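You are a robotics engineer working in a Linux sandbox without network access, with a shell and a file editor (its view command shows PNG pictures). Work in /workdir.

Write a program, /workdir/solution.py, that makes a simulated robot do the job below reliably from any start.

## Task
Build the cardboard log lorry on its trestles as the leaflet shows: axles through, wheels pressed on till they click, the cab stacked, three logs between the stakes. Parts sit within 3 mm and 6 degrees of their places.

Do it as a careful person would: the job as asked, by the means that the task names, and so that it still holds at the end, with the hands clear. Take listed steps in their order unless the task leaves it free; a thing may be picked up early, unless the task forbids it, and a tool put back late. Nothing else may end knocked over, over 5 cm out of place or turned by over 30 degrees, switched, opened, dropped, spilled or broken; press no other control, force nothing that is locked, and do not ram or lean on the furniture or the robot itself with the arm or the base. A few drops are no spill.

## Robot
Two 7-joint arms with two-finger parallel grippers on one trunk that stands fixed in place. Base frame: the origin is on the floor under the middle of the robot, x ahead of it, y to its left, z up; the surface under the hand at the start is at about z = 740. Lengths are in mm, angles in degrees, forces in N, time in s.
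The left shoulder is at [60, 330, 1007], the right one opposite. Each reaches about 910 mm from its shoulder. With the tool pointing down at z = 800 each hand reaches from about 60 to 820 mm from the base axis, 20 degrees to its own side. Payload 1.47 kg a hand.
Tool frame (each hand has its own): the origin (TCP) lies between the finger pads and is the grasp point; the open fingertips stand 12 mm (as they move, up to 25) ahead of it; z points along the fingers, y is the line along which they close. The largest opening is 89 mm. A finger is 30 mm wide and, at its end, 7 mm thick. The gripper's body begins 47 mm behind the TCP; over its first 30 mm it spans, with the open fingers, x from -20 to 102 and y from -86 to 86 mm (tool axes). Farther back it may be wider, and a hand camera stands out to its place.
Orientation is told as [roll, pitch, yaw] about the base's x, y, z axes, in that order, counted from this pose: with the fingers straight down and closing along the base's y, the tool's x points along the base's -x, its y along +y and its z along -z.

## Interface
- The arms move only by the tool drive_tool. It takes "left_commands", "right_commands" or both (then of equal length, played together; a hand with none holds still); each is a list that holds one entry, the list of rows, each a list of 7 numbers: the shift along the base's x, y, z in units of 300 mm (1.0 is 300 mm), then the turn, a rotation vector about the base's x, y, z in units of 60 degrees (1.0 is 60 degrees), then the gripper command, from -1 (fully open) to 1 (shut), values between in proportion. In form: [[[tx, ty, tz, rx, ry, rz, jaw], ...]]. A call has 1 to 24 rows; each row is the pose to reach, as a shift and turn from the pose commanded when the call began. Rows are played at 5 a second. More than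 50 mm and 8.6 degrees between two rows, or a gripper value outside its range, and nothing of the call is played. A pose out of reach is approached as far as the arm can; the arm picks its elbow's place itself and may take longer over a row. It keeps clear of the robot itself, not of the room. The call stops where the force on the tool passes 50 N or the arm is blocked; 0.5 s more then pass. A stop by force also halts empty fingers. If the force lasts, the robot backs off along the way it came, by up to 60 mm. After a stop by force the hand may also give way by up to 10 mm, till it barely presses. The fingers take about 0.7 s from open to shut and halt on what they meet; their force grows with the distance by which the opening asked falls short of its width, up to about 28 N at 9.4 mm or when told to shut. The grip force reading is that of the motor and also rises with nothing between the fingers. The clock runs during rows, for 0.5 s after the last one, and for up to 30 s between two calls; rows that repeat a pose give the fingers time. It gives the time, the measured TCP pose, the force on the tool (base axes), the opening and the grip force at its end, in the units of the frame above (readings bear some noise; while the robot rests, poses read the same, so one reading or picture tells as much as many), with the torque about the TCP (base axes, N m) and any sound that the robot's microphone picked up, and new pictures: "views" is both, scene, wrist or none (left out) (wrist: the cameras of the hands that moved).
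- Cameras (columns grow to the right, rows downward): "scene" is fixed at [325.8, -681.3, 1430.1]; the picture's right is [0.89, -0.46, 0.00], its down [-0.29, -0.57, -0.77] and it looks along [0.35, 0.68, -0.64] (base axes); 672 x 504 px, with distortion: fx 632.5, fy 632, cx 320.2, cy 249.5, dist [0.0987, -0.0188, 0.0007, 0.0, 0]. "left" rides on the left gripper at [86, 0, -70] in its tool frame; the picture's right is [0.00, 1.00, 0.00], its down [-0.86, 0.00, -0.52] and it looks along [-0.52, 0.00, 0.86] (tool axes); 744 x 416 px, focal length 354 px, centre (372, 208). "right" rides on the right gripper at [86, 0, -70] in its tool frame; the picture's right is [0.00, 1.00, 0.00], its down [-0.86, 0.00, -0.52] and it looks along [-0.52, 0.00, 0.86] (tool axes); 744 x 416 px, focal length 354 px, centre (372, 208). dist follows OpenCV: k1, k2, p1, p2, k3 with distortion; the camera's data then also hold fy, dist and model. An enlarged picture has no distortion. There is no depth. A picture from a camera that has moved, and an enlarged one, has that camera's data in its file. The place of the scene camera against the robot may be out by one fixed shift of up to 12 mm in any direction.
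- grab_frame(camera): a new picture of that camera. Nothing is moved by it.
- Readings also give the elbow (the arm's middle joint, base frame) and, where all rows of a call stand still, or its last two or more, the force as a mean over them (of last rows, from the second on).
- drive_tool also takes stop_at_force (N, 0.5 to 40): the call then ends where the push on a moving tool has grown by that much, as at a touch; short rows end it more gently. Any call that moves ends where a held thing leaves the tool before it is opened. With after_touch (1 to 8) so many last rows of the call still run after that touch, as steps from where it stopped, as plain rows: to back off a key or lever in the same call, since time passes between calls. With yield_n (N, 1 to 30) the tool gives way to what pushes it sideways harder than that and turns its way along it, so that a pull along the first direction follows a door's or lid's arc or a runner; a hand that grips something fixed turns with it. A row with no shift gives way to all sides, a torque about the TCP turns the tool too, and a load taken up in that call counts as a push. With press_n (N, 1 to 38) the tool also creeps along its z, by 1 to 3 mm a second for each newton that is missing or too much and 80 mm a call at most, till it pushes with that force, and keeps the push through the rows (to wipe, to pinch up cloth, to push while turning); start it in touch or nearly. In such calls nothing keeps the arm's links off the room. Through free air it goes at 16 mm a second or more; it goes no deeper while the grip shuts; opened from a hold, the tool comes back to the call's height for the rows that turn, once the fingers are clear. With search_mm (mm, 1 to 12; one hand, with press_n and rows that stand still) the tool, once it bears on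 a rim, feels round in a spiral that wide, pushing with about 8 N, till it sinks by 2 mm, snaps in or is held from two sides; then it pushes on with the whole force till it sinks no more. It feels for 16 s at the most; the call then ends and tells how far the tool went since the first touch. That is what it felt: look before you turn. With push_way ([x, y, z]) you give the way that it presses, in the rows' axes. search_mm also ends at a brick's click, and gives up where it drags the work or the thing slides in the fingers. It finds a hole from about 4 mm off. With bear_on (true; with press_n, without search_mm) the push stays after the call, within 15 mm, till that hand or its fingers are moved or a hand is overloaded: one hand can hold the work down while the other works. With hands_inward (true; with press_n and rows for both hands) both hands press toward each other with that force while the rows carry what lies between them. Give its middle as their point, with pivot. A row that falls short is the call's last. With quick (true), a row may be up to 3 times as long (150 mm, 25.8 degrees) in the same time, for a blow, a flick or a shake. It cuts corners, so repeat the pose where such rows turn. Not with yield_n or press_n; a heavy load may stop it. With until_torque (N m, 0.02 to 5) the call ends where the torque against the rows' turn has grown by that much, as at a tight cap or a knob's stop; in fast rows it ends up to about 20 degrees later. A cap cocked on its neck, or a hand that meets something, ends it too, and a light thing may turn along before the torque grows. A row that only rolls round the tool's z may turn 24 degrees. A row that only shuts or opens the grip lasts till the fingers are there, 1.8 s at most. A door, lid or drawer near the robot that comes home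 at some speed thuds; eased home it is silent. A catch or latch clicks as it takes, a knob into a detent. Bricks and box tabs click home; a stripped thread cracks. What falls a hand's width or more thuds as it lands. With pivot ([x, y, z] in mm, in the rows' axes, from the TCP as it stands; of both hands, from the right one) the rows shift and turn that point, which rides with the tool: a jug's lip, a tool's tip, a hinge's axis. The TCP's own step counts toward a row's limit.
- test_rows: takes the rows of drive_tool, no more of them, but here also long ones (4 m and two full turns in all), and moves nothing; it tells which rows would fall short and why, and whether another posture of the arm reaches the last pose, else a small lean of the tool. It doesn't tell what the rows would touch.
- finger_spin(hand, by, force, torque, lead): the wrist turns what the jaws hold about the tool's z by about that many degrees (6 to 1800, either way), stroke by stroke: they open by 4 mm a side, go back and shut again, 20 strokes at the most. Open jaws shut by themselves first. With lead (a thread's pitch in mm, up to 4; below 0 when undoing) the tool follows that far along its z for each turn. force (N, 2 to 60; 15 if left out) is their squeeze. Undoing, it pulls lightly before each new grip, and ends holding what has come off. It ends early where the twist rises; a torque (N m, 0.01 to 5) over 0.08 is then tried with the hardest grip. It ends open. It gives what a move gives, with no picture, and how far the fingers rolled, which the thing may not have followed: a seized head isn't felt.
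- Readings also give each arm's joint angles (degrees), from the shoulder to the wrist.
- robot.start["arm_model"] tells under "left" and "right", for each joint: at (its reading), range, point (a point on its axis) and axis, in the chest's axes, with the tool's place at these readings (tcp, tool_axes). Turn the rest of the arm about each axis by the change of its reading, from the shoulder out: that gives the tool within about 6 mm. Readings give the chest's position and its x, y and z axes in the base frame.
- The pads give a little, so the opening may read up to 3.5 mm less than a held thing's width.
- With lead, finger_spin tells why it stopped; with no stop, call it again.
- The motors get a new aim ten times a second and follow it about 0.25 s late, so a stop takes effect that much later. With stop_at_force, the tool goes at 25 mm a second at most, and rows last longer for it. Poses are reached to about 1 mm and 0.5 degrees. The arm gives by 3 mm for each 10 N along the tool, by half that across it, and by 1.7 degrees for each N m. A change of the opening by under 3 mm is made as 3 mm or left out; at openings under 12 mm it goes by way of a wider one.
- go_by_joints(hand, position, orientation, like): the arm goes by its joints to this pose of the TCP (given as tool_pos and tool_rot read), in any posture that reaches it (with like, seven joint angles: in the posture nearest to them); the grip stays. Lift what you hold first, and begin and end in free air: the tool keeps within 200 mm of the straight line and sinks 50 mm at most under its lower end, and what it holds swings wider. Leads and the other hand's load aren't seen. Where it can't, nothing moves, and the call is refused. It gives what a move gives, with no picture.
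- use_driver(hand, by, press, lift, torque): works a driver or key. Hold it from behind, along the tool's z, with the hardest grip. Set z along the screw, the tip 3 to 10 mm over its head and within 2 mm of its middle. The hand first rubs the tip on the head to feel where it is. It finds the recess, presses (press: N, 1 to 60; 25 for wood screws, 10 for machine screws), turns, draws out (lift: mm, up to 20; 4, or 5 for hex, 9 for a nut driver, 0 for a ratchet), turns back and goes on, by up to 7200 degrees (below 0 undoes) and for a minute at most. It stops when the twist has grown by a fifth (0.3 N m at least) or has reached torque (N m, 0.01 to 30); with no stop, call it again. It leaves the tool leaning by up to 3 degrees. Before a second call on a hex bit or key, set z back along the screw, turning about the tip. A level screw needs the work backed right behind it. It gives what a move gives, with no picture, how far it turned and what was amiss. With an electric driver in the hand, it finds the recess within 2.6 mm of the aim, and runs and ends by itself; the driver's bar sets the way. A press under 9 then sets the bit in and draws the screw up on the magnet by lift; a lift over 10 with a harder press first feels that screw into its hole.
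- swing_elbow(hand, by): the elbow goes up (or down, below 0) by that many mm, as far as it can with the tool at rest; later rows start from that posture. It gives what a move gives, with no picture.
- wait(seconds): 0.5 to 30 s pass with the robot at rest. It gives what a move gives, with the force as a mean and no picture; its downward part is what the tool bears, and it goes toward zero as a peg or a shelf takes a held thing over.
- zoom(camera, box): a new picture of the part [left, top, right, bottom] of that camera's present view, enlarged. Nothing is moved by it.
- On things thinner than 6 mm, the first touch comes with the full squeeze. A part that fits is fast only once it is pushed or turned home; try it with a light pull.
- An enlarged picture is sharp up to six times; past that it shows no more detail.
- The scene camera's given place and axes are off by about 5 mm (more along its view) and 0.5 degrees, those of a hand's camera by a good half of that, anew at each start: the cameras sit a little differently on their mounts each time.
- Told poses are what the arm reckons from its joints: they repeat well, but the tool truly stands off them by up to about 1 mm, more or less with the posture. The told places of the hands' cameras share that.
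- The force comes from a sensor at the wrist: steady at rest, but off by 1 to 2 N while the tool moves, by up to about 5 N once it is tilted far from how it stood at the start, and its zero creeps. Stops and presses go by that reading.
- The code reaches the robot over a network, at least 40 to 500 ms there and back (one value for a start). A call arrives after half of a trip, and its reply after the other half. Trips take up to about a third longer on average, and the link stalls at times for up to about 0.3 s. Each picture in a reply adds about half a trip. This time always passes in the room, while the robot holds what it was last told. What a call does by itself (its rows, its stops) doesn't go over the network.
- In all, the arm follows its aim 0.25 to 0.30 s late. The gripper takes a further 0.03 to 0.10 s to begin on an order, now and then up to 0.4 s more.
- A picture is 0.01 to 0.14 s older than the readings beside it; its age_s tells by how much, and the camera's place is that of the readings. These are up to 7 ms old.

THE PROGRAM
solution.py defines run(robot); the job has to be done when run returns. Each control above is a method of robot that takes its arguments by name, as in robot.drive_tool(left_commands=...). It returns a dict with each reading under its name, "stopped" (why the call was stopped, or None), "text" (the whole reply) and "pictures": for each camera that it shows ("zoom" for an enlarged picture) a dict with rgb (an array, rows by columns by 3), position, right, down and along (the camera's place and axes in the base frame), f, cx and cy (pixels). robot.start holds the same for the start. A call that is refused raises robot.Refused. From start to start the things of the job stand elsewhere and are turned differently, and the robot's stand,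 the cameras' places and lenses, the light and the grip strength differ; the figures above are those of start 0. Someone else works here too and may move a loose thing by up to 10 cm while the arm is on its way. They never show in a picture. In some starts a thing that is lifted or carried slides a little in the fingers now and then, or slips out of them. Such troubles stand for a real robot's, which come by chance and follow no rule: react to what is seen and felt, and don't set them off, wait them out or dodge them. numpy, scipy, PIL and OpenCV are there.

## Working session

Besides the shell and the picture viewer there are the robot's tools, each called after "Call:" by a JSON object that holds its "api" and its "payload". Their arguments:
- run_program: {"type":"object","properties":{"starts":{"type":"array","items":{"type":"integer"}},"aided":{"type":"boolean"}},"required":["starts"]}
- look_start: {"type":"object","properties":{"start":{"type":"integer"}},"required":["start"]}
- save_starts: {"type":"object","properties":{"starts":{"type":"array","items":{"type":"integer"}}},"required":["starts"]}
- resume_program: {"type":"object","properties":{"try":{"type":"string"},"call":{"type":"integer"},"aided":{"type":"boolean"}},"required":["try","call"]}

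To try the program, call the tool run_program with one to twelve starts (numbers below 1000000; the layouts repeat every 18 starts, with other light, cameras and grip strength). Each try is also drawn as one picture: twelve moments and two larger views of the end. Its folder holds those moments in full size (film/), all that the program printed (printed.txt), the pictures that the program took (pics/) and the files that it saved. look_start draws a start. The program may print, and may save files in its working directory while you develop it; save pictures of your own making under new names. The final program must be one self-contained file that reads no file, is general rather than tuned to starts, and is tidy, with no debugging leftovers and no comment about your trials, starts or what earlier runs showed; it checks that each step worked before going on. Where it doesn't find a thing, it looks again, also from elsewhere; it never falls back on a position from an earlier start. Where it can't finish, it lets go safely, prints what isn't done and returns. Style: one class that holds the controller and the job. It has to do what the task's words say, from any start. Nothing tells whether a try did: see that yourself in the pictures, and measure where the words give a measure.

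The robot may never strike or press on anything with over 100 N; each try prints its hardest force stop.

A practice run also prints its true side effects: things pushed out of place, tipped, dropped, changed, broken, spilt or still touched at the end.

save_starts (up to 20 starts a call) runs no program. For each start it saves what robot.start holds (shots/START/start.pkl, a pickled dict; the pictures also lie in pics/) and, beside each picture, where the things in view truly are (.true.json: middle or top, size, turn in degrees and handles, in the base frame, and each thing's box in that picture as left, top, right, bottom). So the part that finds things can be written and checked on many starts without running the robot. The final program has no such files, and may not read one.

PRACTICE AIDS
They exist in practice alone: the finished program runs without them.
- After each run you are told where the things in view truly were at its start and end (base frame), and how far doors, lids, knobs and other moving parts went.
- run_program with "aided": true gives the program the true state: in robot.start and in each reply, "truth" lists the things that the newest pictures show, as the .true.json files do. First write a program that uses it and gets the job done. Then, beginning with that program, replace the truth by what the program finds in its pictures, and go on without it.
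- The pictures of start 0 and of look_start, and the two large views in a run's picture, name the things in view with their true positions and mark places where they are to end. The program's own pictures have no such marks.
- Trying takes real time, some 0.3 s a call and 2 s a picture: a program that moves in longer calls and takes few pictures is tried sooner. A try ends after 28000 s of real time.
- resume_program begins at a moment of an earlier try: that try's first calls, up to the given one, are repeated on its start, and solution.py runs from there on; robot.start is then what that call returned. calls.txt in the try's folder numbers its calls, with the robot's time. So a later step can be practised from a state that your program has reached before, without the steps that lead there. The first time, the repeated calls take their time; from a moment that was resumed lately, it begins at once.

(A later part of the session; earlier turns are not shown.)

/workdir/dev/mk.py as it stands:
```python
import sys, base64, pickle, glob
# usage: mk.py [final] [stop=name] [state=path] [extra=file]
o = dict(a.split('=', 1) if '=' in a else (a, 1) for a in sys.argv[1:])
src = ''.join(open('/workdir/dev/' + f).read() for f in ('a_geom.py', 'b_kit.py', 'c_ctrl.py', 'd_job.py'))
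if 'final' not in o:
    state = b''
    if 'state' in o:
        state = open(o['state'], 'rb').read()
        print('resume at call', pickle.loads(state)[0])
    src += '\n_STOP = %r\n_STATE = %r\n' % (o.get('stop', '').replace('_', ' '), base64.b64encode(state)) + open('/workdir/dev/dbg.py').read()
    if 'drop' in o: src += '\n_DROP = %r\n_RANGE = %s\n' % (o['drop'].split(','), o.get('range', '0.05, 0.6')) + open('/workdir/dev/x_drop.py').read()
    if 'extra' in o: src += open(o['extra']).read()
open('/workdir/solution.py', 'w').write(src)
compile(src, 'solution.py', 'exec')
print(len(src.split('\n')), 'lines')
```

```bash
cd /workdir/dev; python mk.py final; awk 'length>120' ../solution.py | wc -l; python -m pyflakes ../solution.py 2>&1 | head; sed -n 75,400p a_geom.py
```

```text
1771 lines
0
python3.13: No module named pyflakes
def inv(frame):
    return np.linalg.inv(frame)


def apply(frame, points):
    return np.asarray(points, float) @ frame[:3, :3].T + frame[:3, 3]


def turn_of(frame):
    return Rotation.from_matrix(frame[:3, :3]).as_rotvec(degrees=True)


def heading(vector):
    return np.degrees(np.arctan2(vector[1], vector[0]))


def norm(vectors):
    return np.linalg.norm(vectors, axis=-1)


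def unit(vectors):
    return vectors / np.maximum(norm(vectors), 1e-9)[..., None]


def angle(a, b):
    return np.degrees(np.arccos(np.clip(unit(a) @ unit(b), -1, 1)))


def swing(a, b):
    """The shortest rotation vector that takes direction a to direction b."""
    return unit(np.cross(a, b)) * angle(a, b)


def moved(frame, shift=(0, 0, 0), turn=(0, 0, 0)):
    """The frame, shifted and turned about its own origin; both are given in the outer axes."""
    out = pose(turn=turn) @ frame
    out[:3, 3] = frame[:3, 3] + shift
    return out


def tool_at(place, yaw=0.0, lean=(0, 0, 0)):
    """The tool pointing down at that place, yawed and then leant by a rotation vector."""
    return pose(place, lean) @ pose(turn=yaw * Z) @ DOWN


def yaw_and_lean(tool):
    """The reverse of `tool_at`."""
    lean = swing(-Z, tool[:3, 2])
    return heading((pose(turn=-lean) @ tool @ DOWN)[:3, 0]), lean


def fingertip(opening):
    """How far the fingertips stand ahead of the TCP; the linkage carries them forward as they shut."""
    return np.sqrt(55.0 ** 2 - ((opening - 18.0) / 2) ** 2) - 29.8


def lattice(*axes):
    return np.stack(np.meshgrid(*axes, indexing="ij"), axis=-1).reshape(-1, len(axes))


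# ---------------------------------------------------------------------------------------------- solids
# A box is (pose, low corner, high corner).

def box(frame, low, high):
    return frame, np.minimum(low, high).astype(float), np.maximum(low, high).astype(float)


def part_boxes(kind, frame):
    """The room that a part takes; the chassis comes with its trestles and dowels."""
    if kind == "chassis":
        return ([box(frame, (-DECK_HALF[0], -DECK_HALF[1], 32), (*DECK_HALF, DECK_TOP))]
                + [box(frame, (x - 9, -DECK_HALF[1], 14), (x + 9, DECK_HALF[1], 32)) for x in BORE_X]
                + [box(frame, (s * 18, -35, 0), (s * 33, 35, 38)) for s in (-1, 1)]
                + [box(frame, (DOWEL_X - 3, s * DOWEL_Y - 3, DECK_TOP), (DOWEL_X + 3, s * DOWEL_Y + 3, DOWEL_TOP))
                   for s in (-1, 1)])
    if kind in BLOCKS:
        front, rear, half, height = BLOCKS[kind]
        return [box(frame, (front, -half, 0), (rear, half, height))]
    if kind in RODS:
        radius, half = RODS[kind]
        return [box(frame, (-radius, -half, -radius), (radius, half, radius))]
    wheel = box(frame, (-TYRE, -WHEEL_HALF, -TYRE), (TYRE, WHEEL_HALF, TYRE))
    return [wheel, box(frame, (-4, -AXLE_TIP, -4), (4, 0, 4))] if kind == "axle" else [wheel]


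def finger_boxes(tool, opening, margin=0.0):
    tip, gap = fingertip(opening), opening / 2
    return [box(tool, (-half - margin, s * (gap + inner - margin / 2), z0),
                (half + margin, s * (gap + outer + margin), z1 + margin))
            for s in (-1, 1)
            for inner, outer, z0, z1, half in ((0, 7.5, tip - 12, tip, 15), (0, 13, tip - 40, tip - 12, 15),
                                               (2, 30, tip - 70, tip - 40, 17))]


def hand_boxes(tool, opening, margin=0.0):
    """The fingers, the gripper's body, its camera, the box on its far side, and the wrist."""
    return finger_boxes(tool, opening, margin) + [
        box(tool, (-22, -86, -77), (22, 86, -47)), box(tool, (22, -50, -95), (102, 50, -47)),
        box(tool, (-72, -30, -145), (0, 30, -95)), box(tool, (-46, -60, -300), (46, 60, -77))]


def skin(boxes):
    """Points all over the boxes, closer together on small ones."""
    clouds = []
    for frame, low, high in boxes:
        spacing = np.clip(np.sort(high - low)[1] / 3.5, 4, 25)
        points = lattice(*(np.linspace(a, b, int(np.ceil((b - a) / spacing)) + 1) for a, b in zip(low, high)))
        clouds.append(apply(frame, points[((points == low) | (points == high)).any(axis=1)]))
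    return np.vstack(clouds)


def distances(points, boxes):
    """Each point's distance from the nearest box; below zero inside one."""
    out = np.full(points.shape[:-1], np.inf)
    for frame, low, high in boxes:
        beyond = abs((points - frame[:3, 3]) @ frame[:3, :3] - (low + high) / 2) - (high - low) / 2
        out = np.minimum(out, norm(np.maximum(beyond, 0)) + np.minimum(beyond.max(axis=-1), 0))
    return out


def gaps(points, boxes):
    """For each box, its distance from the nearest point; far ones are only estimated."""
    middle, out = points.mean(axis=0), []
    radius = norm(points - middle).max()
    for solid in boxes:
        rough = distances(middle, [solid]) - radius
        out.append(rough if rough > 50 else distances(points, [solid]).min())
    return np.array(out)


def hidden(points, eye, boxes):
    """Which points have one of the boxes between them and the eye."""
    if not boxes:
        return np.zeros(len(points), bool)
    frames, low, high = (np.array(column) for column in zip(*boxes))
    start = (eye - frames[:, None, :3, 3]) @ frames[:, :3, :3]
    way = (points - eye) @ frames[:, :3, :3]
    way[abs(way) < 1e-9] = 1e-9
    a, b = (low[:, None] - start) / way, (high[:, None] - start) / way
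    enter, leave = np.minimum(a, b).max(axis=2), np.maximum(a, b).min(axis=2)
    return ((enter < leave) & (leave > 0) & (enter < 0.99)).any(axis=0)


def middle_of(kind):
    _, low, high = part_boxes(kind, np.eye(4))[0]
    return (low + high) / 2


def centre_of(kind):
    """Like `middle_of`, but for an axle the middle of its whole length."""
    return middle_of(kind) - (AXLE_TIP - WHEEL_HALF) / 2 * Y * (kind == "axle")


# The mat, the table, and the room behind the mat in which the leaflet leans.
SURROUNDINGS = [box(np.eye(4), (*-MAT_HALF, -50), (*MAT_HALF, 0)),
                box(np.eye(4), (-900, -900, -90), (900, 900, -MAT_THICKNESS)),
                box(pose((MAT_HALF[0] + 55, 0, 0), 20 * Y), (0, -500, 0), (300, 500, 320))]


# ---------------------------------------------------------------------------------------------- outlines
# An outline is an array of rows: point (3), tangent (3), outward direction (3), look, colour inside.

def trace(points, tangents, outward, look, colour):
    return np.column_stack([*np.broadcast_arrays(points, tangents, outward), np.tile([look, colour], (len(points), 1))])


def line(start, end, outward, colour, count):
    start, end = np.array(start, float), np.array(end, float)
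    return trace(np.linspace(start, end, count), unit(end - start), outward, EDGE, colour)


def ring(centre, axis, radius, colour, count, look=EDGE):
    steps = np.linspace(0, 2 * np.pi, count, endpoint=False)[:, None]
    across = np.cross(axis, X)
    radial, tangents = np.cos(steps) * X + np.sin(steps) * across, np.cos(steps) * across - np.sin(steps) * X
    return trace(centre + radius * radial, tangents, -radial if look == HOLE else radial, look, colour)


def flanks(start, end, radius, eye, colour, count):
    """The two sides of a cylinder as the eye sees them."""
    axis = unit(end - start)
    to_eye = eye - start - axis * ((eye - start) @ axis)
    share = min(radius / max(norm(to_eye), 1e-9), 0.99)
    sides = [share * unit(to_eye) + s * np.sqrt(1 - share ** 2) * np.cross(axis, unit(to_eye)) for s in (-1, 1)]
    return np.vstack([line(start + radius * side, end + radius * side, side, colour, count) for side in sides])


def rod_end(centre, axis, radius, eye, colour, count, chamfer=(0.0, 0.0)):
    """The outer contour of a cylinder's end, or its whole face if that is chamfered; the axis points out of it."""
    to_eye = unit(eye - centre)
    if -axis @ to_eye * np.hypot(*chamfer) > chamfer[1]:
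        rows = ring(centre - chamfer[1] * axis, axis, radius, colour, count)
    else:
        rows = ring(centre, axis, radius - chamfer[0], colour, count)
    if chamfer[0] and axis @ to_eye > 0.4:
        return rows
    away = rows[:, 6:9] @ unit(to_eye - axis * (axis @ to_eye)) * np.sign(axis @ to_eye)
    rows[:, 6:9] += axis
    return rows[away < (-0.6 if chamfer[0] else -0.2)]


def rim(x0, x1, half, z, colour, spacing):
    """A level rectangle without its rounded corners."""
    nx, ny = int((x1 - x0) / spacing), int(2 * half / spacing)
    return np.vstack([line((x0 + 4, s * half, z), (x1 - 4, s * half, z), s * Y, colour, nx) for s in (-1, 1)]
                     + [line((x, 4 - half, z), (x, half - 4, z), s * X, colour, ny) for x, s in ((x0, -1), (x1, 1))])


def grid_outline():
    """The mat's printed lines, without their crossings."""
    reach = MAT_HALF - 12
    rows = []
    for across, along in ((0, 1), (1, 0)):
        steps = np.arange(-MAT_HALF[along], MAT_HALF[along], 4.0) + 2
        for at in np.arange(GRID - MAT_HALF[across], reach[across], GRID):
            points = at * np.eye(3)[across] + steps[abs(steps) < reach[along], None] * np.eye(3)[along]
            clear = abs(points[:, along] % GRID - GRID / 2) > 1
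            rows.append(trace(points[clear], np.eye(3)[along], np.eye(3)[across], LINE, TEAL))
    return np.vstack(rows)


GRID_OUTLINE = grid_outline()


def chassis_outline(eye):
    rows = [rim(-DECK_HALF[0], DECK_HALF[0], DECK_HALF[1], DECK_TOP, WOOD, 3.0)]
    rows += [ring(np.array([x, y, DECK_TOP]), Z, 3.1, WOOD, 16, HOLE) for x, y in SOCKETS]
    feet = [np.array([DOWEL_X, s * DOWEL_Y, DECK_TOP]) for s in (-1, 1)]
    return np.vstack(rows + [flanks(foot + 20 * Z, foot + 47 * Z, 3.0, eye, WOOD, 10) for foot in feet])


def block_outline(kind, eye):
    front, rear, half, height = BLOCKS[kind]
    rows = []
    for z, out in ((height, Z), (0.0, -Z)):
        edges = rim(front, rear, half, z, MAIN_COLOUR[kind], 2.5)
        if (eye[2] - z) * out[2] > 0:
            rows.append(edges)
            rows += [ring(np.array([0, s * DOWEL_Y, z]), Z, 3.3, MAIN_COLOUR[kind], 20, HOLE) for s in (-1, 1)]
        elif kind != "roof":
            edges = edges[(unit(eye - edges[:, :3]) * edges[:, 6:9]).sum(axis=1) > 0.2][::2]
            edges[:, 6:9], edges[:, 10] = out, BLUE if kind == "window" else RED
            rows.append(edges)
    return np.vstack(rows + [np.zeros((0, 11))])


def wheel_outline(kind, eye):
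    rows = [flanks(-7 * Y, 7 * Y, TYRE - 0.4, eye, BLACK, 4)]
    rows += [rod_end(s * WHEEL_HALF * Y, s * Y, TYRE, eye, BLACK, 48) for s in (-1, 1)]
    face = np.sign(eye[1]) * HUB_FACE * Y
    if unit(eye - face)[1] * np.sign(eye[1]) > 0.1:
        rows.append(ring(face, Y, HUB, YELLOW, 36))
        if kind == "wheel":
            rows.append(ring(face, Y, 2.65, YELLOW, 12, HOLE))
    if kind == "axle":
        shaft = np.vstack([flanks(-(WHEEL_HALF + 8) * Y, (2 - SHOULDER) * Y, 4.0, eye, WOOD, 24),
                           flanks(-(SHOULDER + 3) * Y, (2.5 - AXLE_TIP) * Y, 2.5, eye, WOOD, 10),
                           rod_end(-AXLE_TIP * Y, -Y, 2.5, eye, WOOD, 24, (1.1, 1.7))])
        rows.append(shaft[~hidden(shaft[:, :3], eye, part_boxes("wheel", np.eye(4)))])
    return np.vstack(rows)


def outline(kind, eye):
    """The edges of a part that an eye (given in the part's frame) can see."""
    if kind == "mat":
        return GRID_OUTLINE
    if kind == "chassis":
        return chassis_outline(eye)
    if kind in BLOCKS:
        return block_outline(kind, eye)
    if kind not in RODS:
        return wheel_outline(kind, eye)
    (radius, half), colour = RODS[kind], MAIN_COLOUR[kind]
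    chamfer = (0.9, 1.7) if kind == "stake" else (0.0, 0.0)
    return np.vstack([flanks((3 - half) * Y, (half - 3) * Y, radius, eye, colour, 22)]
                     + [rod_end(s * half * Y, s * Y, radius, eye, colour, 24, chamfer) for s in (-1, 1)])


# ---------------------------------------------------------------------------------------------- pictures
# A view holds a picture (rgb, colours), its camera's pose, focal length (f) and centre, the distance up to
# which it is used (range), and the boxes of the hands (blockers).

def project(view, points):
    """Pixels and depths of points."""
    local = (np.asarray(points, float) - view.pose[:3, 3]) @ view.pose[:3, :3]
    return local[..., :2] / np.maximum(local[..., 2:], 1.0) * view.f + view.centre, local[..., 2]


def sample(image, pixels, method=cv2.INTER_LINEAR):
    pixels = pixels.astype(np.float32)
    return cv2.remap(image, pixels[..., 0], pixels[..., 1], method, borderMode=cv2.BORDER_REPLICATE)


def in_picture(view, points, margin=3):
    pixels, depth = project(view, points)
    size = np.array(view.rgb.shape[1::-1])
    inside = (pixels > margin).all(axis=-1) & (pixels < size - 1 - margin).all(axis=-1)
    return inside & (depth > 20) & (norm(points - view.pose[:3, 3]) < view.range)


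def is_mat(rgb):
    r, g, b = np.moveaxis(rgb, -1, 0)
    return (g > 1.2 * r) & (b > 1.2 * r) & (b < 1.3 * g) & (g > 35)


def balance_of(picture):
    """The gains that take a camera's colour cast out, judged by the mat in a picture."""
    rgb = picture["rgb"].astype(np.float32)
    r, g, b = np.moveaxis(rgb, -1, 0)
    mat = (np.minimum(g, b) > 1.45 * r) & (b < 1.45 * g) & (g > 35)
    gains = MAT_HUE / np.median(rgb[mat] + 1, axis=0) if mat.sum() > 2000 else np.ones(3, np.float32)
    return gains / gains[1]


def colours_of(rgb):
    """The palette entry that is nearest to each pixel."""
    def features(values):
        r, g, b = np.moveaxis(np.log(values + 15), -1, 0)
        return np.stack([(g - r) / 0.05, (b - g) / 0.05, np.maximum(r, g) / 0.3], axis=-1)

    mat = is_mat(rgb)
    gain = PALETTE[TEAL] / np.median(rgb[mat], axis=0) if mat.sum() > 2000 else 1.0
    pixels = features(cv2.GaussianBlur(rgb, (0, 0), 0.6) * gain)
    return np.argmin([norm(pixels - entry) for entry in features(PALETTE)], axis=0).astype(np.uint8)
```

```bash
cd /workdir/dev; sed -n 400,716p a_geom.py
```

```text
def visible_outline(view, kind, part, others=()):
    """The outline's points in sight: places, pixels, outward normals in the picture, depths, rows."""
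    eye = view.pose[:3, 3]
    rows = outline(kind, apply(inv(part), eye))
    points = apply(part, rows[:, :3])
    keep = in_picture(view, points)
    keep[keep] = ~hidden(points[keep], eye, view.blockers + list(others))
    rows, points = rows[keep], points[keep]
    pixels, depth = project(view, points)
    tangents, outward = (project(view, points + 0.1 * rows[:, k:k + 3] @ part[:3, :3].T)[0] - pixels for k in (3, 6))
    normals = unit(tangents)[:, ::-1] * [1, -1]
    normals *= np.where((normals * outward).sum(axis=1) < 0, -1, 1)[:, None]
    return points, pixels, normals, depth, rows


def edge_offsets(view, pixels, normals, reach, looks):
    """For each outline pixel, how far along its normal the matching edge lies (NaN without one)."""
    span = np.ceil(reach.max()) + 5
    steps = np.arange(-span, span + 0.1, 0.5)
    across = pixels[:, None] + normals[:, None] * steps[:, None]
    along = normals[:, None, ::-1] * [1, -1]
    profile = sum(sample(view.rgb, across + k * along) for k in (-1.5, 0, 1.5)) / 3
    mat = is_mat(profile)
    if looks[0] == LINE:
        light = np.log(profile.sum(axis=2) + 10)
        strength = -gaussian_filter1d(light, 2.6, axis=1, order=2, mode="nearest", truncate=6) * 2500
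        fitting = np.roll(mat, 8, axis=1) & np.roll(mat, -8, axis=1)
    else:
        slope = -2 * gaussian_filter1d(profile, 2, axis=1, order=1, mode="nearest")
        strength = norm(slope)
        fitting = (looks[:, None] == EDGE) | (slope.sum(axis=2) > 0.3 * strength)
        fitting &= ~(np.roll(mat, 4, axis=1) & np.roll(mat, -4, axis=1)
                     & (np.roll(profile[..., 2] / (profile[..., 1] + 1), 4, axis=1) < 1.2))
    peak = (strength >= np.roll(strength, 1, axis=1)) & (strength > np.roll(strength, -1, axis=1))
    peak &= fitting & (strength > 3) & (abs(steps) <= reach[:, None])
    nearness = np.exp(-(steps / reach[:, None]) ** 2)
    best = (peak * np.sqrt(abs(strength)) * nearness).argmax(axis=1).clip(1, len(steps) - 2)
    index = np.arange(len(best))
    a, b, c = (strength[index, best + k] for k in (-1, 0, 1))
    return np.where(peak[index, best], steps[best] + 0.25 * (a - c) / np.minimum(a - 2 * b + c, -1e-6), np.nan)


def fit(views, kind, guess, spread, axes=None, others=(), squash=None, reaches=(2.5, 1.5, 0.8, 0.5, 0.5)):
    """Fit a part's outline to the views; `others` are boxes that may hide it.

    The pose may leave the guess by about `spread`: three shifts along `axes` and three turns about them.
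    A gripped part may be narrower along the y of those axes, by about the share `squash`, and the cameras
    of the two arms may disagree a little on its place.
    Returns the pose, the share of the outline in sight that lies on edges, and the number of such points.
    """
    axes = pose(guess[:3, 3]) if axes is None else axes
    to_axes = np.eye(7 + 3 * len(views))
    to_axes[:6, :6] = np.kron(np.eye(2), axes[:3, :3].T)
    to_axes[:3, 3:6] = axes[:3, :3].T @ np.radians(np.cross(np.eye(3), axes[:3, 3] - guess[:3, 3])).T
    play = np.array([0.05] + [0.25] * 3 * len(views)) * (1e-4 if squash is None else 1)
    stiffness = to_axes.T @ np.diag(1 / np.square([*spread, *play])) @ to_axes
    jaw = axes[:3, 1]
    change, part, matched, total = np.zeros(len(to_axes)), guess, 0, 1
    for reach in reaches:
        middle, narrow = apply(part, middle_of(kind)), np.eye(4)
        narrow[:3] -= ((squash or 0) + change[6]) * np.outer(jaw, [*jaw, -jaw @ middle])
        slopes, errors, blurs = [], [], []
        total = 0
        for view, own, shift in zip(views, np.eye(len(views)), change[7:].reshape(-1, 3)):
            points, pixels, normals, depth, rows = visible_outline(view, kind, pose(shift) @ narrow @ part, others)
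            if len(points) == 0:
                continue
            total += len(points)
            scale = view.f / depth
            offsets = edge_offsets(view, pixels, normals, np.maximum(reach * scale, 1.8), rows[:, 9])
            outlying = (normals * (pixels - view.centre)).sum(axis=1) / view.f
            pull = np.column_stack([normals, -outlying]) @ view.pose[:3, :3].T
            turning = np.radians(np.cross(points - part[:3, 3], pull))
            squeeze = (pull @ jaw) * ((middle - points) @ jaw)
            found = np.isfinite(offsets)
            slopes.append(np.column_stack([pull, turning, squeeze, np.kron(own, pull)])[found])
            errors.append((offsets / scale)[found])
            blurs.append(np.hypot(0.2 * reach, 0.35 / scale)[found])
        if total == 0:
            return guess, 0.0, 0
        slopes, errors, blurs = np.vstack(slopes), np.concatenate(errors), np.concatenate(blurs)
        step = np.zeros(len(change))
        for softness in (4, 2, 1, 1, 1, 1):
            misses = (errors - slopes @ step) / blurs
            weights = 0.25 / blurs ** 2 / (1 + (misses / softness) ** 2) ** 1.5
            step = np.linalg.solve((slopes.T * weights) @ slopes + stiffness,
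                                   slopes.T @ (weights * errors) - stiffness @ change)
        change += step
        part = moved(part, step[:3], step[3:6])
        matched = int((abs(misses) < 2).sum())
    return part, matched / total, matched


def fit_held(views, kind, expected, tool, others, squash):
    """Fit a part that may have slid or turned between the fingers' pads. Returns what `fit` does."""
    def merit(result):
        found, share, count = result
        slip = 0.009 * norm((found - expected)[:3, 3]) + 0.003 * norm(turn_of(found @ inv(expected)))
        return count / (count / max(share, 0.01) + 20) - min(slip, 0.18)

    steps = np.arange(-10, 11)
    along = np.arange(-45, 46) if kind == "log" else steps
    shifts = lattice(along, [0], steps) @ tool[:3, :3].T
    turned = [moved(expected, turn=2 * step * tool[:3, 1]) for step in steps]
    support = np.array([likeness(views, kind, part, shifts, 0.7, others)[0].reshape(len(along), -1) for part in turned])
    peaks = np.flatnonzero(support == maximum_filter(support, 3))
    peaks = peaks[np.argsort(-support.flat[peaks])][:12]
    guesses = [moved(turned[k // len(shifts)], shifts[k % len(shifts)]) for k in peaks]
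    return max((fit(views, kind, guess, (4, 0.15, 4, 0.4, 8, 0.4), tool, others, squash, (2, 1.2, 0.7, 0.5, 0.4))
                for guess in [expected] + guesses), key=merit)


def likeness(views, kind, part, shifts, slack, others=()):
    """For each shift of the part, the share of its outline with its colour inside and another outside.

    Also returns the number of outline points in sight. In enlarged pictures any colour will do.
    """
    hits, total = np.zeros(len(shifts)), 0
    for view in views:
        points, _, normals, depth, rows = visible_outline(view, kind, part, others)
        if len(points) > 2:
            pixels = project(view, points[::2] + shifts[:, None])[0]
            probe = (normals * (slack * view.f / depth)[:, None])[::2]
            contrast = abs(sample(view.rgb, pixels - probe) - sample(view.rgb, pixels + probe)).sum(axis=2)
            if view.colours is not None:
                inside, wanted = sample(view.colours, pixels - probe, cv2.INTER_NEAREST), rows[::2, 10]
                contrast *= (inside == wanted) | (np.isin(inside, (WOOD, BROWN)) & np.isin(wanted, (WOOD, BROWN)))
            hits += np.minimum(contrast / 60, 1).sum(axis=1)
            total += len(probe)
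    return hits / max(total, 20), 2 * total


def resting_poses(kind):
    """The ways in which a part can rest on level ground, the likelier first, each with its distinct yaws."""
    half, full = np.arange(0, 180, 6), np.arange(0, 360, 6)
    if kind == "chassis":
        return [(np.eye(4), full)]
    if kind == "axle":
        return [(pose(TYRE * Z), full), (pose(23 * Z, 13.7 * X), full), (pose(WHEEL_HALF * Z, -90 * X), [0])]
    if kind == "wheel":
        return [(pose(TYRE * Z), half), (pose(WHEEL_HALF * Z, 90 * X), [0])]
    if kind in RODS:
        radius, length = RODS[kind]
        rests = [(pose(1.15 * radius * Z), np.arange(0, 180, 4)), (pose(length * Z, 90 * X), [0])]
        return rests if kind == "log" else rests[::-1]
    _, low, high = part_boxes(kind, np.eye(4))[0]
    if kind == "roof":
        return [(pose(8 * Z), half), (np.eye(4), half), (pose(22 * Z, 90 * Y), half), (pose(28 * Z, 90 * X), half)]
    turns = [0 * X, 90 * X, 90 * Y, -90 * Y]
    return [(pose(abs(apply(pose(turn=turn), high - low)[2]) / 2 * Z, turn) @ pose(-middle_of(kind)),
             full if kind == "bonnet" or turn.any() else half) for turn in turns]


def perching_poses(kind):
    """Like `resting_poses`, for a part that has fallen on other things and lies on them or leans against them."""
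    heights = (STAND_TOP, DECK_TOP) if kind == "stake" else (STAND_TOP, 24, 35, DECK_TOP, 56, 67, 80, 92)
    lying = [(moved(rest, height * Z), yaws) for height in heights for rest, yaws in resting_poses(kind)[:2]]
    yaws = np.arange(0, 360, 6)
    if kind in BLOCKS:
        return lying + [(pose(height * Z, 20 * axis), yaws)
                        for height in (10, DECK_TOP + 10, DOWEL_TOP - 2) for axis in (Y, X)]
    if kind in RODS:
        radius, length = RODS[kind]
        return [(pose((radius + length * np.sin(np.radians(tilt))) * Z, tilt * X), yaws) for tilt in (18, 35)] + lying
    return lying


def likely_places(views, kind, height, step):
    """Places on and round the mat where most views show the part's colours at that height."""
    xs, ys = (np.arange(-half, half, step) for half in MAT_HALF + (-20 if kind == "chassis" else 70))
    places = lattice(xs, ys, [height])
    own = {WOOD: [WOOD, BROWN], BLACK: [BLACK, YELLOW]}.get(MAIN_COLOUR[kind], [MAIN_COLOUR[kind]])
    votes = sights = blue = teal = 0
    for view in views:
        seen = in_picture(view, places)
        seen[seen] = ~hidden(places[seen], view.pose[:3, 3], view.blockers)
        shown = np.full(len(places), -1)
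        shown[seen] = view.colours[tuple(project(view, places[seen])[0].round().astype(int).T[::-1])]
        votes = votes + np.isin(shown, own + [BLUE, RED] * (kind == "window"))
        sights, blue, teal = sights + seen, blue + (shown == BLUE), teal + (shown == TEAL)

    def around(values, width):
        return cv2.blur(values.reshape(len(xs), len(ys)).astype(np.float32), (int(width / step) | 1,) * 2).ravel()

    _, low, high = part_boxes(kind, np.eye(4))[0]
    likely = around((votes >= 0.6 * sights) & (sights >= 2), 0.6 * (high - low)[:2].min()) > 0.75
    if kind == "window":
        likely &= around(around(blue > 0, 10) > 0.8, 70) > 1e-4
    elif MAIN_COLOUR[kind] in (WOOD, BROWN):
        likely &= around(teal > 0, 120) > 0.02
    return places[likely]


def candidates(views, kind, rest, yaws, others, supports):
    """The poses, best first, in which a part resting that way may stand in the views; on `supports` if given."""
    slack = 1.5 if kind == "stake" else 3.0
    middle = apply(rest, middle_of(kind))
    places = likely_places(views, kind, middle[2], 1.2 * slack)
    places = places[distances(places, others) > 0]
    if supports:
        places = places[distances(places, supports) < 28]
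    tiles = np.unique(places[:, :2] // 36, axis=0, return_inverse=True)[1].ravel()
    found = []
    for tile in range(tiles.max(initial=-1) + 1):
        group = places[tiles == tile]
        centre = group.mean(axis=0)
        near = [view for view in views if in_picture(view, centre)]
        best = (0.0, None)
        for yaw in yaws:
            part = pose(centre, yaw * Z) @ pose(-middle) @ rest
            scores = likeness(near, kind, part, group - centre, slack)[0]
            if scores.max() > best[0]:
                best = (scores.max(), moved(part, group[scores.argmax()] - centre))
        if best[0] > 0.25:
            found.append(best)
    return [part for _, part in sorted(found, key=lambda entry: -entry[0])]


def find(views, kind, count, others, supports=(), doubted=()):
    """Up to that many parts of a kind, outside the boxes of the other things.

    Given `supports`, the parts may have fallen: all ways to lie are then compared, also those on the supports.
    Finds at `doubted` places count for less.
    """
    ways = [(*rest, ()) for rest in resting_poses(kind)]
    ways += [(*rest, supports) for rest in perching_poses(kind) if supports]
    fits, found = [], []
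    for rest, yaws, under in ways:
        for guess in candidates(views, kind, rest, yaws, others, under)[:2 * count + 2]:
            part, share, _ = fit(views, kind, guess, (8, 8, 6, 8, 8, 8), others=others, reaches=(6, 4, 3, 2, 1.2, 0.8))
            (score,), points = likeness(views, kind, part, np.zeros((1, 3)), 1.5, others)
            doubts = sum(norm(place - part[:3, 3]) < 12 for place in doubted)
            merit = score * share * points / (points + 40) * 0.7 ** doubts
            if score > 0.55 and points > 60 and merit > (0.29 if supports else 0.15):
                fits.append((merit, part))
        found, taken = [], list(others)
        for merit, part in sorted(fits, key=lambda entry: -entry[0]):
            if len(found) < count and distances(apply(part, [middle_of(kind)]), taken)[0] > 1:
                found.append((merit, part))
                taken += part_boxes(kind, part)
        if len(found) == count and (found[-1][0] > 0.5 or not supports):
            break
    return [part for _, part in found]


def jaw_middle(views, mount, opening):
    """Where on the tool's y axis a camera with that mount sees the middle between the fingers."""
    across = np.arange(-70, 70.01, 0.1)
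    points = lattice([15], across, fingertip(opening) - np.arange(4, 10)).reshape(len(across), -1, 3)
    pixels = project(SimpleNamespace(pose=mount, f=views[0].f, centre=views[0].centre), points)[0]
    light = np.median([sample(view.rgb[..., 1], pixels).mean(axis=1) for view in views], axis=0)
    slope = gaussian_filter1d(np.minimum(light, 100), 3, order=1)
    mirrored = np.convolve(slope, slope)[len(across) - 61:len(across) + 60]
    return (mirrored.argmin() - 60) * 0.05


def plan_view(view, image, half, cell):
    """An image laid onto the mat's plane (rows along x), with the cells in sight."""
    xs, ys = (np.arange(-h, h + cell / 2, cell) for h in half)
    points = lattice(xs, ys, [0.0]).reshape(len(xs), len(ys), 3)
    return sample(image, project(view, points)[0]), in_picture(view, points)


def grid_shift(view):
    """By how much (less than half a square) the grid seems shifted from where the view expects it."""
    light = np.log(view.rgb.sum(axis=2) + 10)
    mat = cv2.erode(is_mat(view.rgb).astype(np.uint8), np.ones((7, 7), np.uint8))
    ridges, seen = plan_view(view, (light - cv2.GaussianBlur(light, (0, 0), 2)) * mat, MAT_HALF, 0.5)
    period = int(GRID / 0.5)
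    shift = np.zeros(3)
    for axis in (0, 1):
        folded = (ridges * seen).sum(axis=1 - axis)[:-1].reshape(-1, period).sum(axis=0)
        shift[axis] = (gaussian_filter1d(folded, 2.5, mode="wrap").argmax() * 0.5 + GRID / 2) % GRID - GRID / 2
    return shift


def mat_place(views, reach, yaws):
    """The mat's pose within that reach of the origin, from where the views show its colour and where not."""
    cell = 2.0
    evidence = 0
    for view in views:
        mat, seen = plan_view(view, is_mat(view.rgb).astype(np.float32), MAT_HALF + reach + 30, cell)
        bright = plan_view(view, view.rgb[..., 0], MAT_HALF + reach + 30, cell)[0] > 70
        evidence = evidence + seen * np.where(mat > 0.5, 1.0, -0.6 * bright)
    middle = (np.array(evidence.shape) - 1) / 2
    size = tuple(int(v) + 1 for v in 2 * MAT_HALF[::-1] / cell)
    best = (-np.inf, np.eye(4))
    for yaw in yaws:
        turned = cv2.warpAffine(evidence, cv2.getRotationMatrix2D(tuple(middle[::-1]), -yaw, 1), evidence.shape[::-1])
        score = cv2.boxFilter(turned, -1, size, normalize=False, borderType=cv2.BORDER_CONSTANT)
        place = (np.array(np.unravel_index(score.argmax(), score.shape)) - middle) * cell
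        if score.max() > best[0]:
            best = (score.max(), pose(turn=yaw * Z) @ pose((*place, 0)))
    return best[1], best[0] * cell ** 2 / (4 * MAT_HALF.prod())


def locate(view, doubt):
    """Correct the view's pose on the grid. With much doubt (mm), work outward from the nearest lines."""
    points = GRID_OUTLINE[in_picture(view, GRID_OUTLINE[:, :3]), :3]
    if len(points) < 200:
        return False
    guess = view.pose
    for stage, share in enumerate((0.12, 0.3, 0.6, 1.0) if doubt > 2 else (1.0,)):
        view.range = np.quantile(norm(points - guess[:3, 3]), share) + 1
        if stage == 0 and doubt > 2:
            view.pose = pose(-grid_shift(view)) @ view.pose
        near = pose(points[norm(points - guess[:3, 3]) < view.range].mean(axis=0))
        found, _, count = fit([view], "mat", np.eye(4), doubt * np.array([1, 1, 0.8, 0.1, 0.1, 0.25]), near,
                              reaches=(4, 2.5, 1.2, 0.6, 0.6))
        view.pose = inv(found) @ view.pose
    view.range = np.inf
    if doubt > 6:
        view.pose = pose(-GRID * np.round(mat_place([view], 24, [0])[0][:3, 3] / GRID)) @ view.pose
    if count < 150:
        view.pose = guess
    return count >= 150
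```

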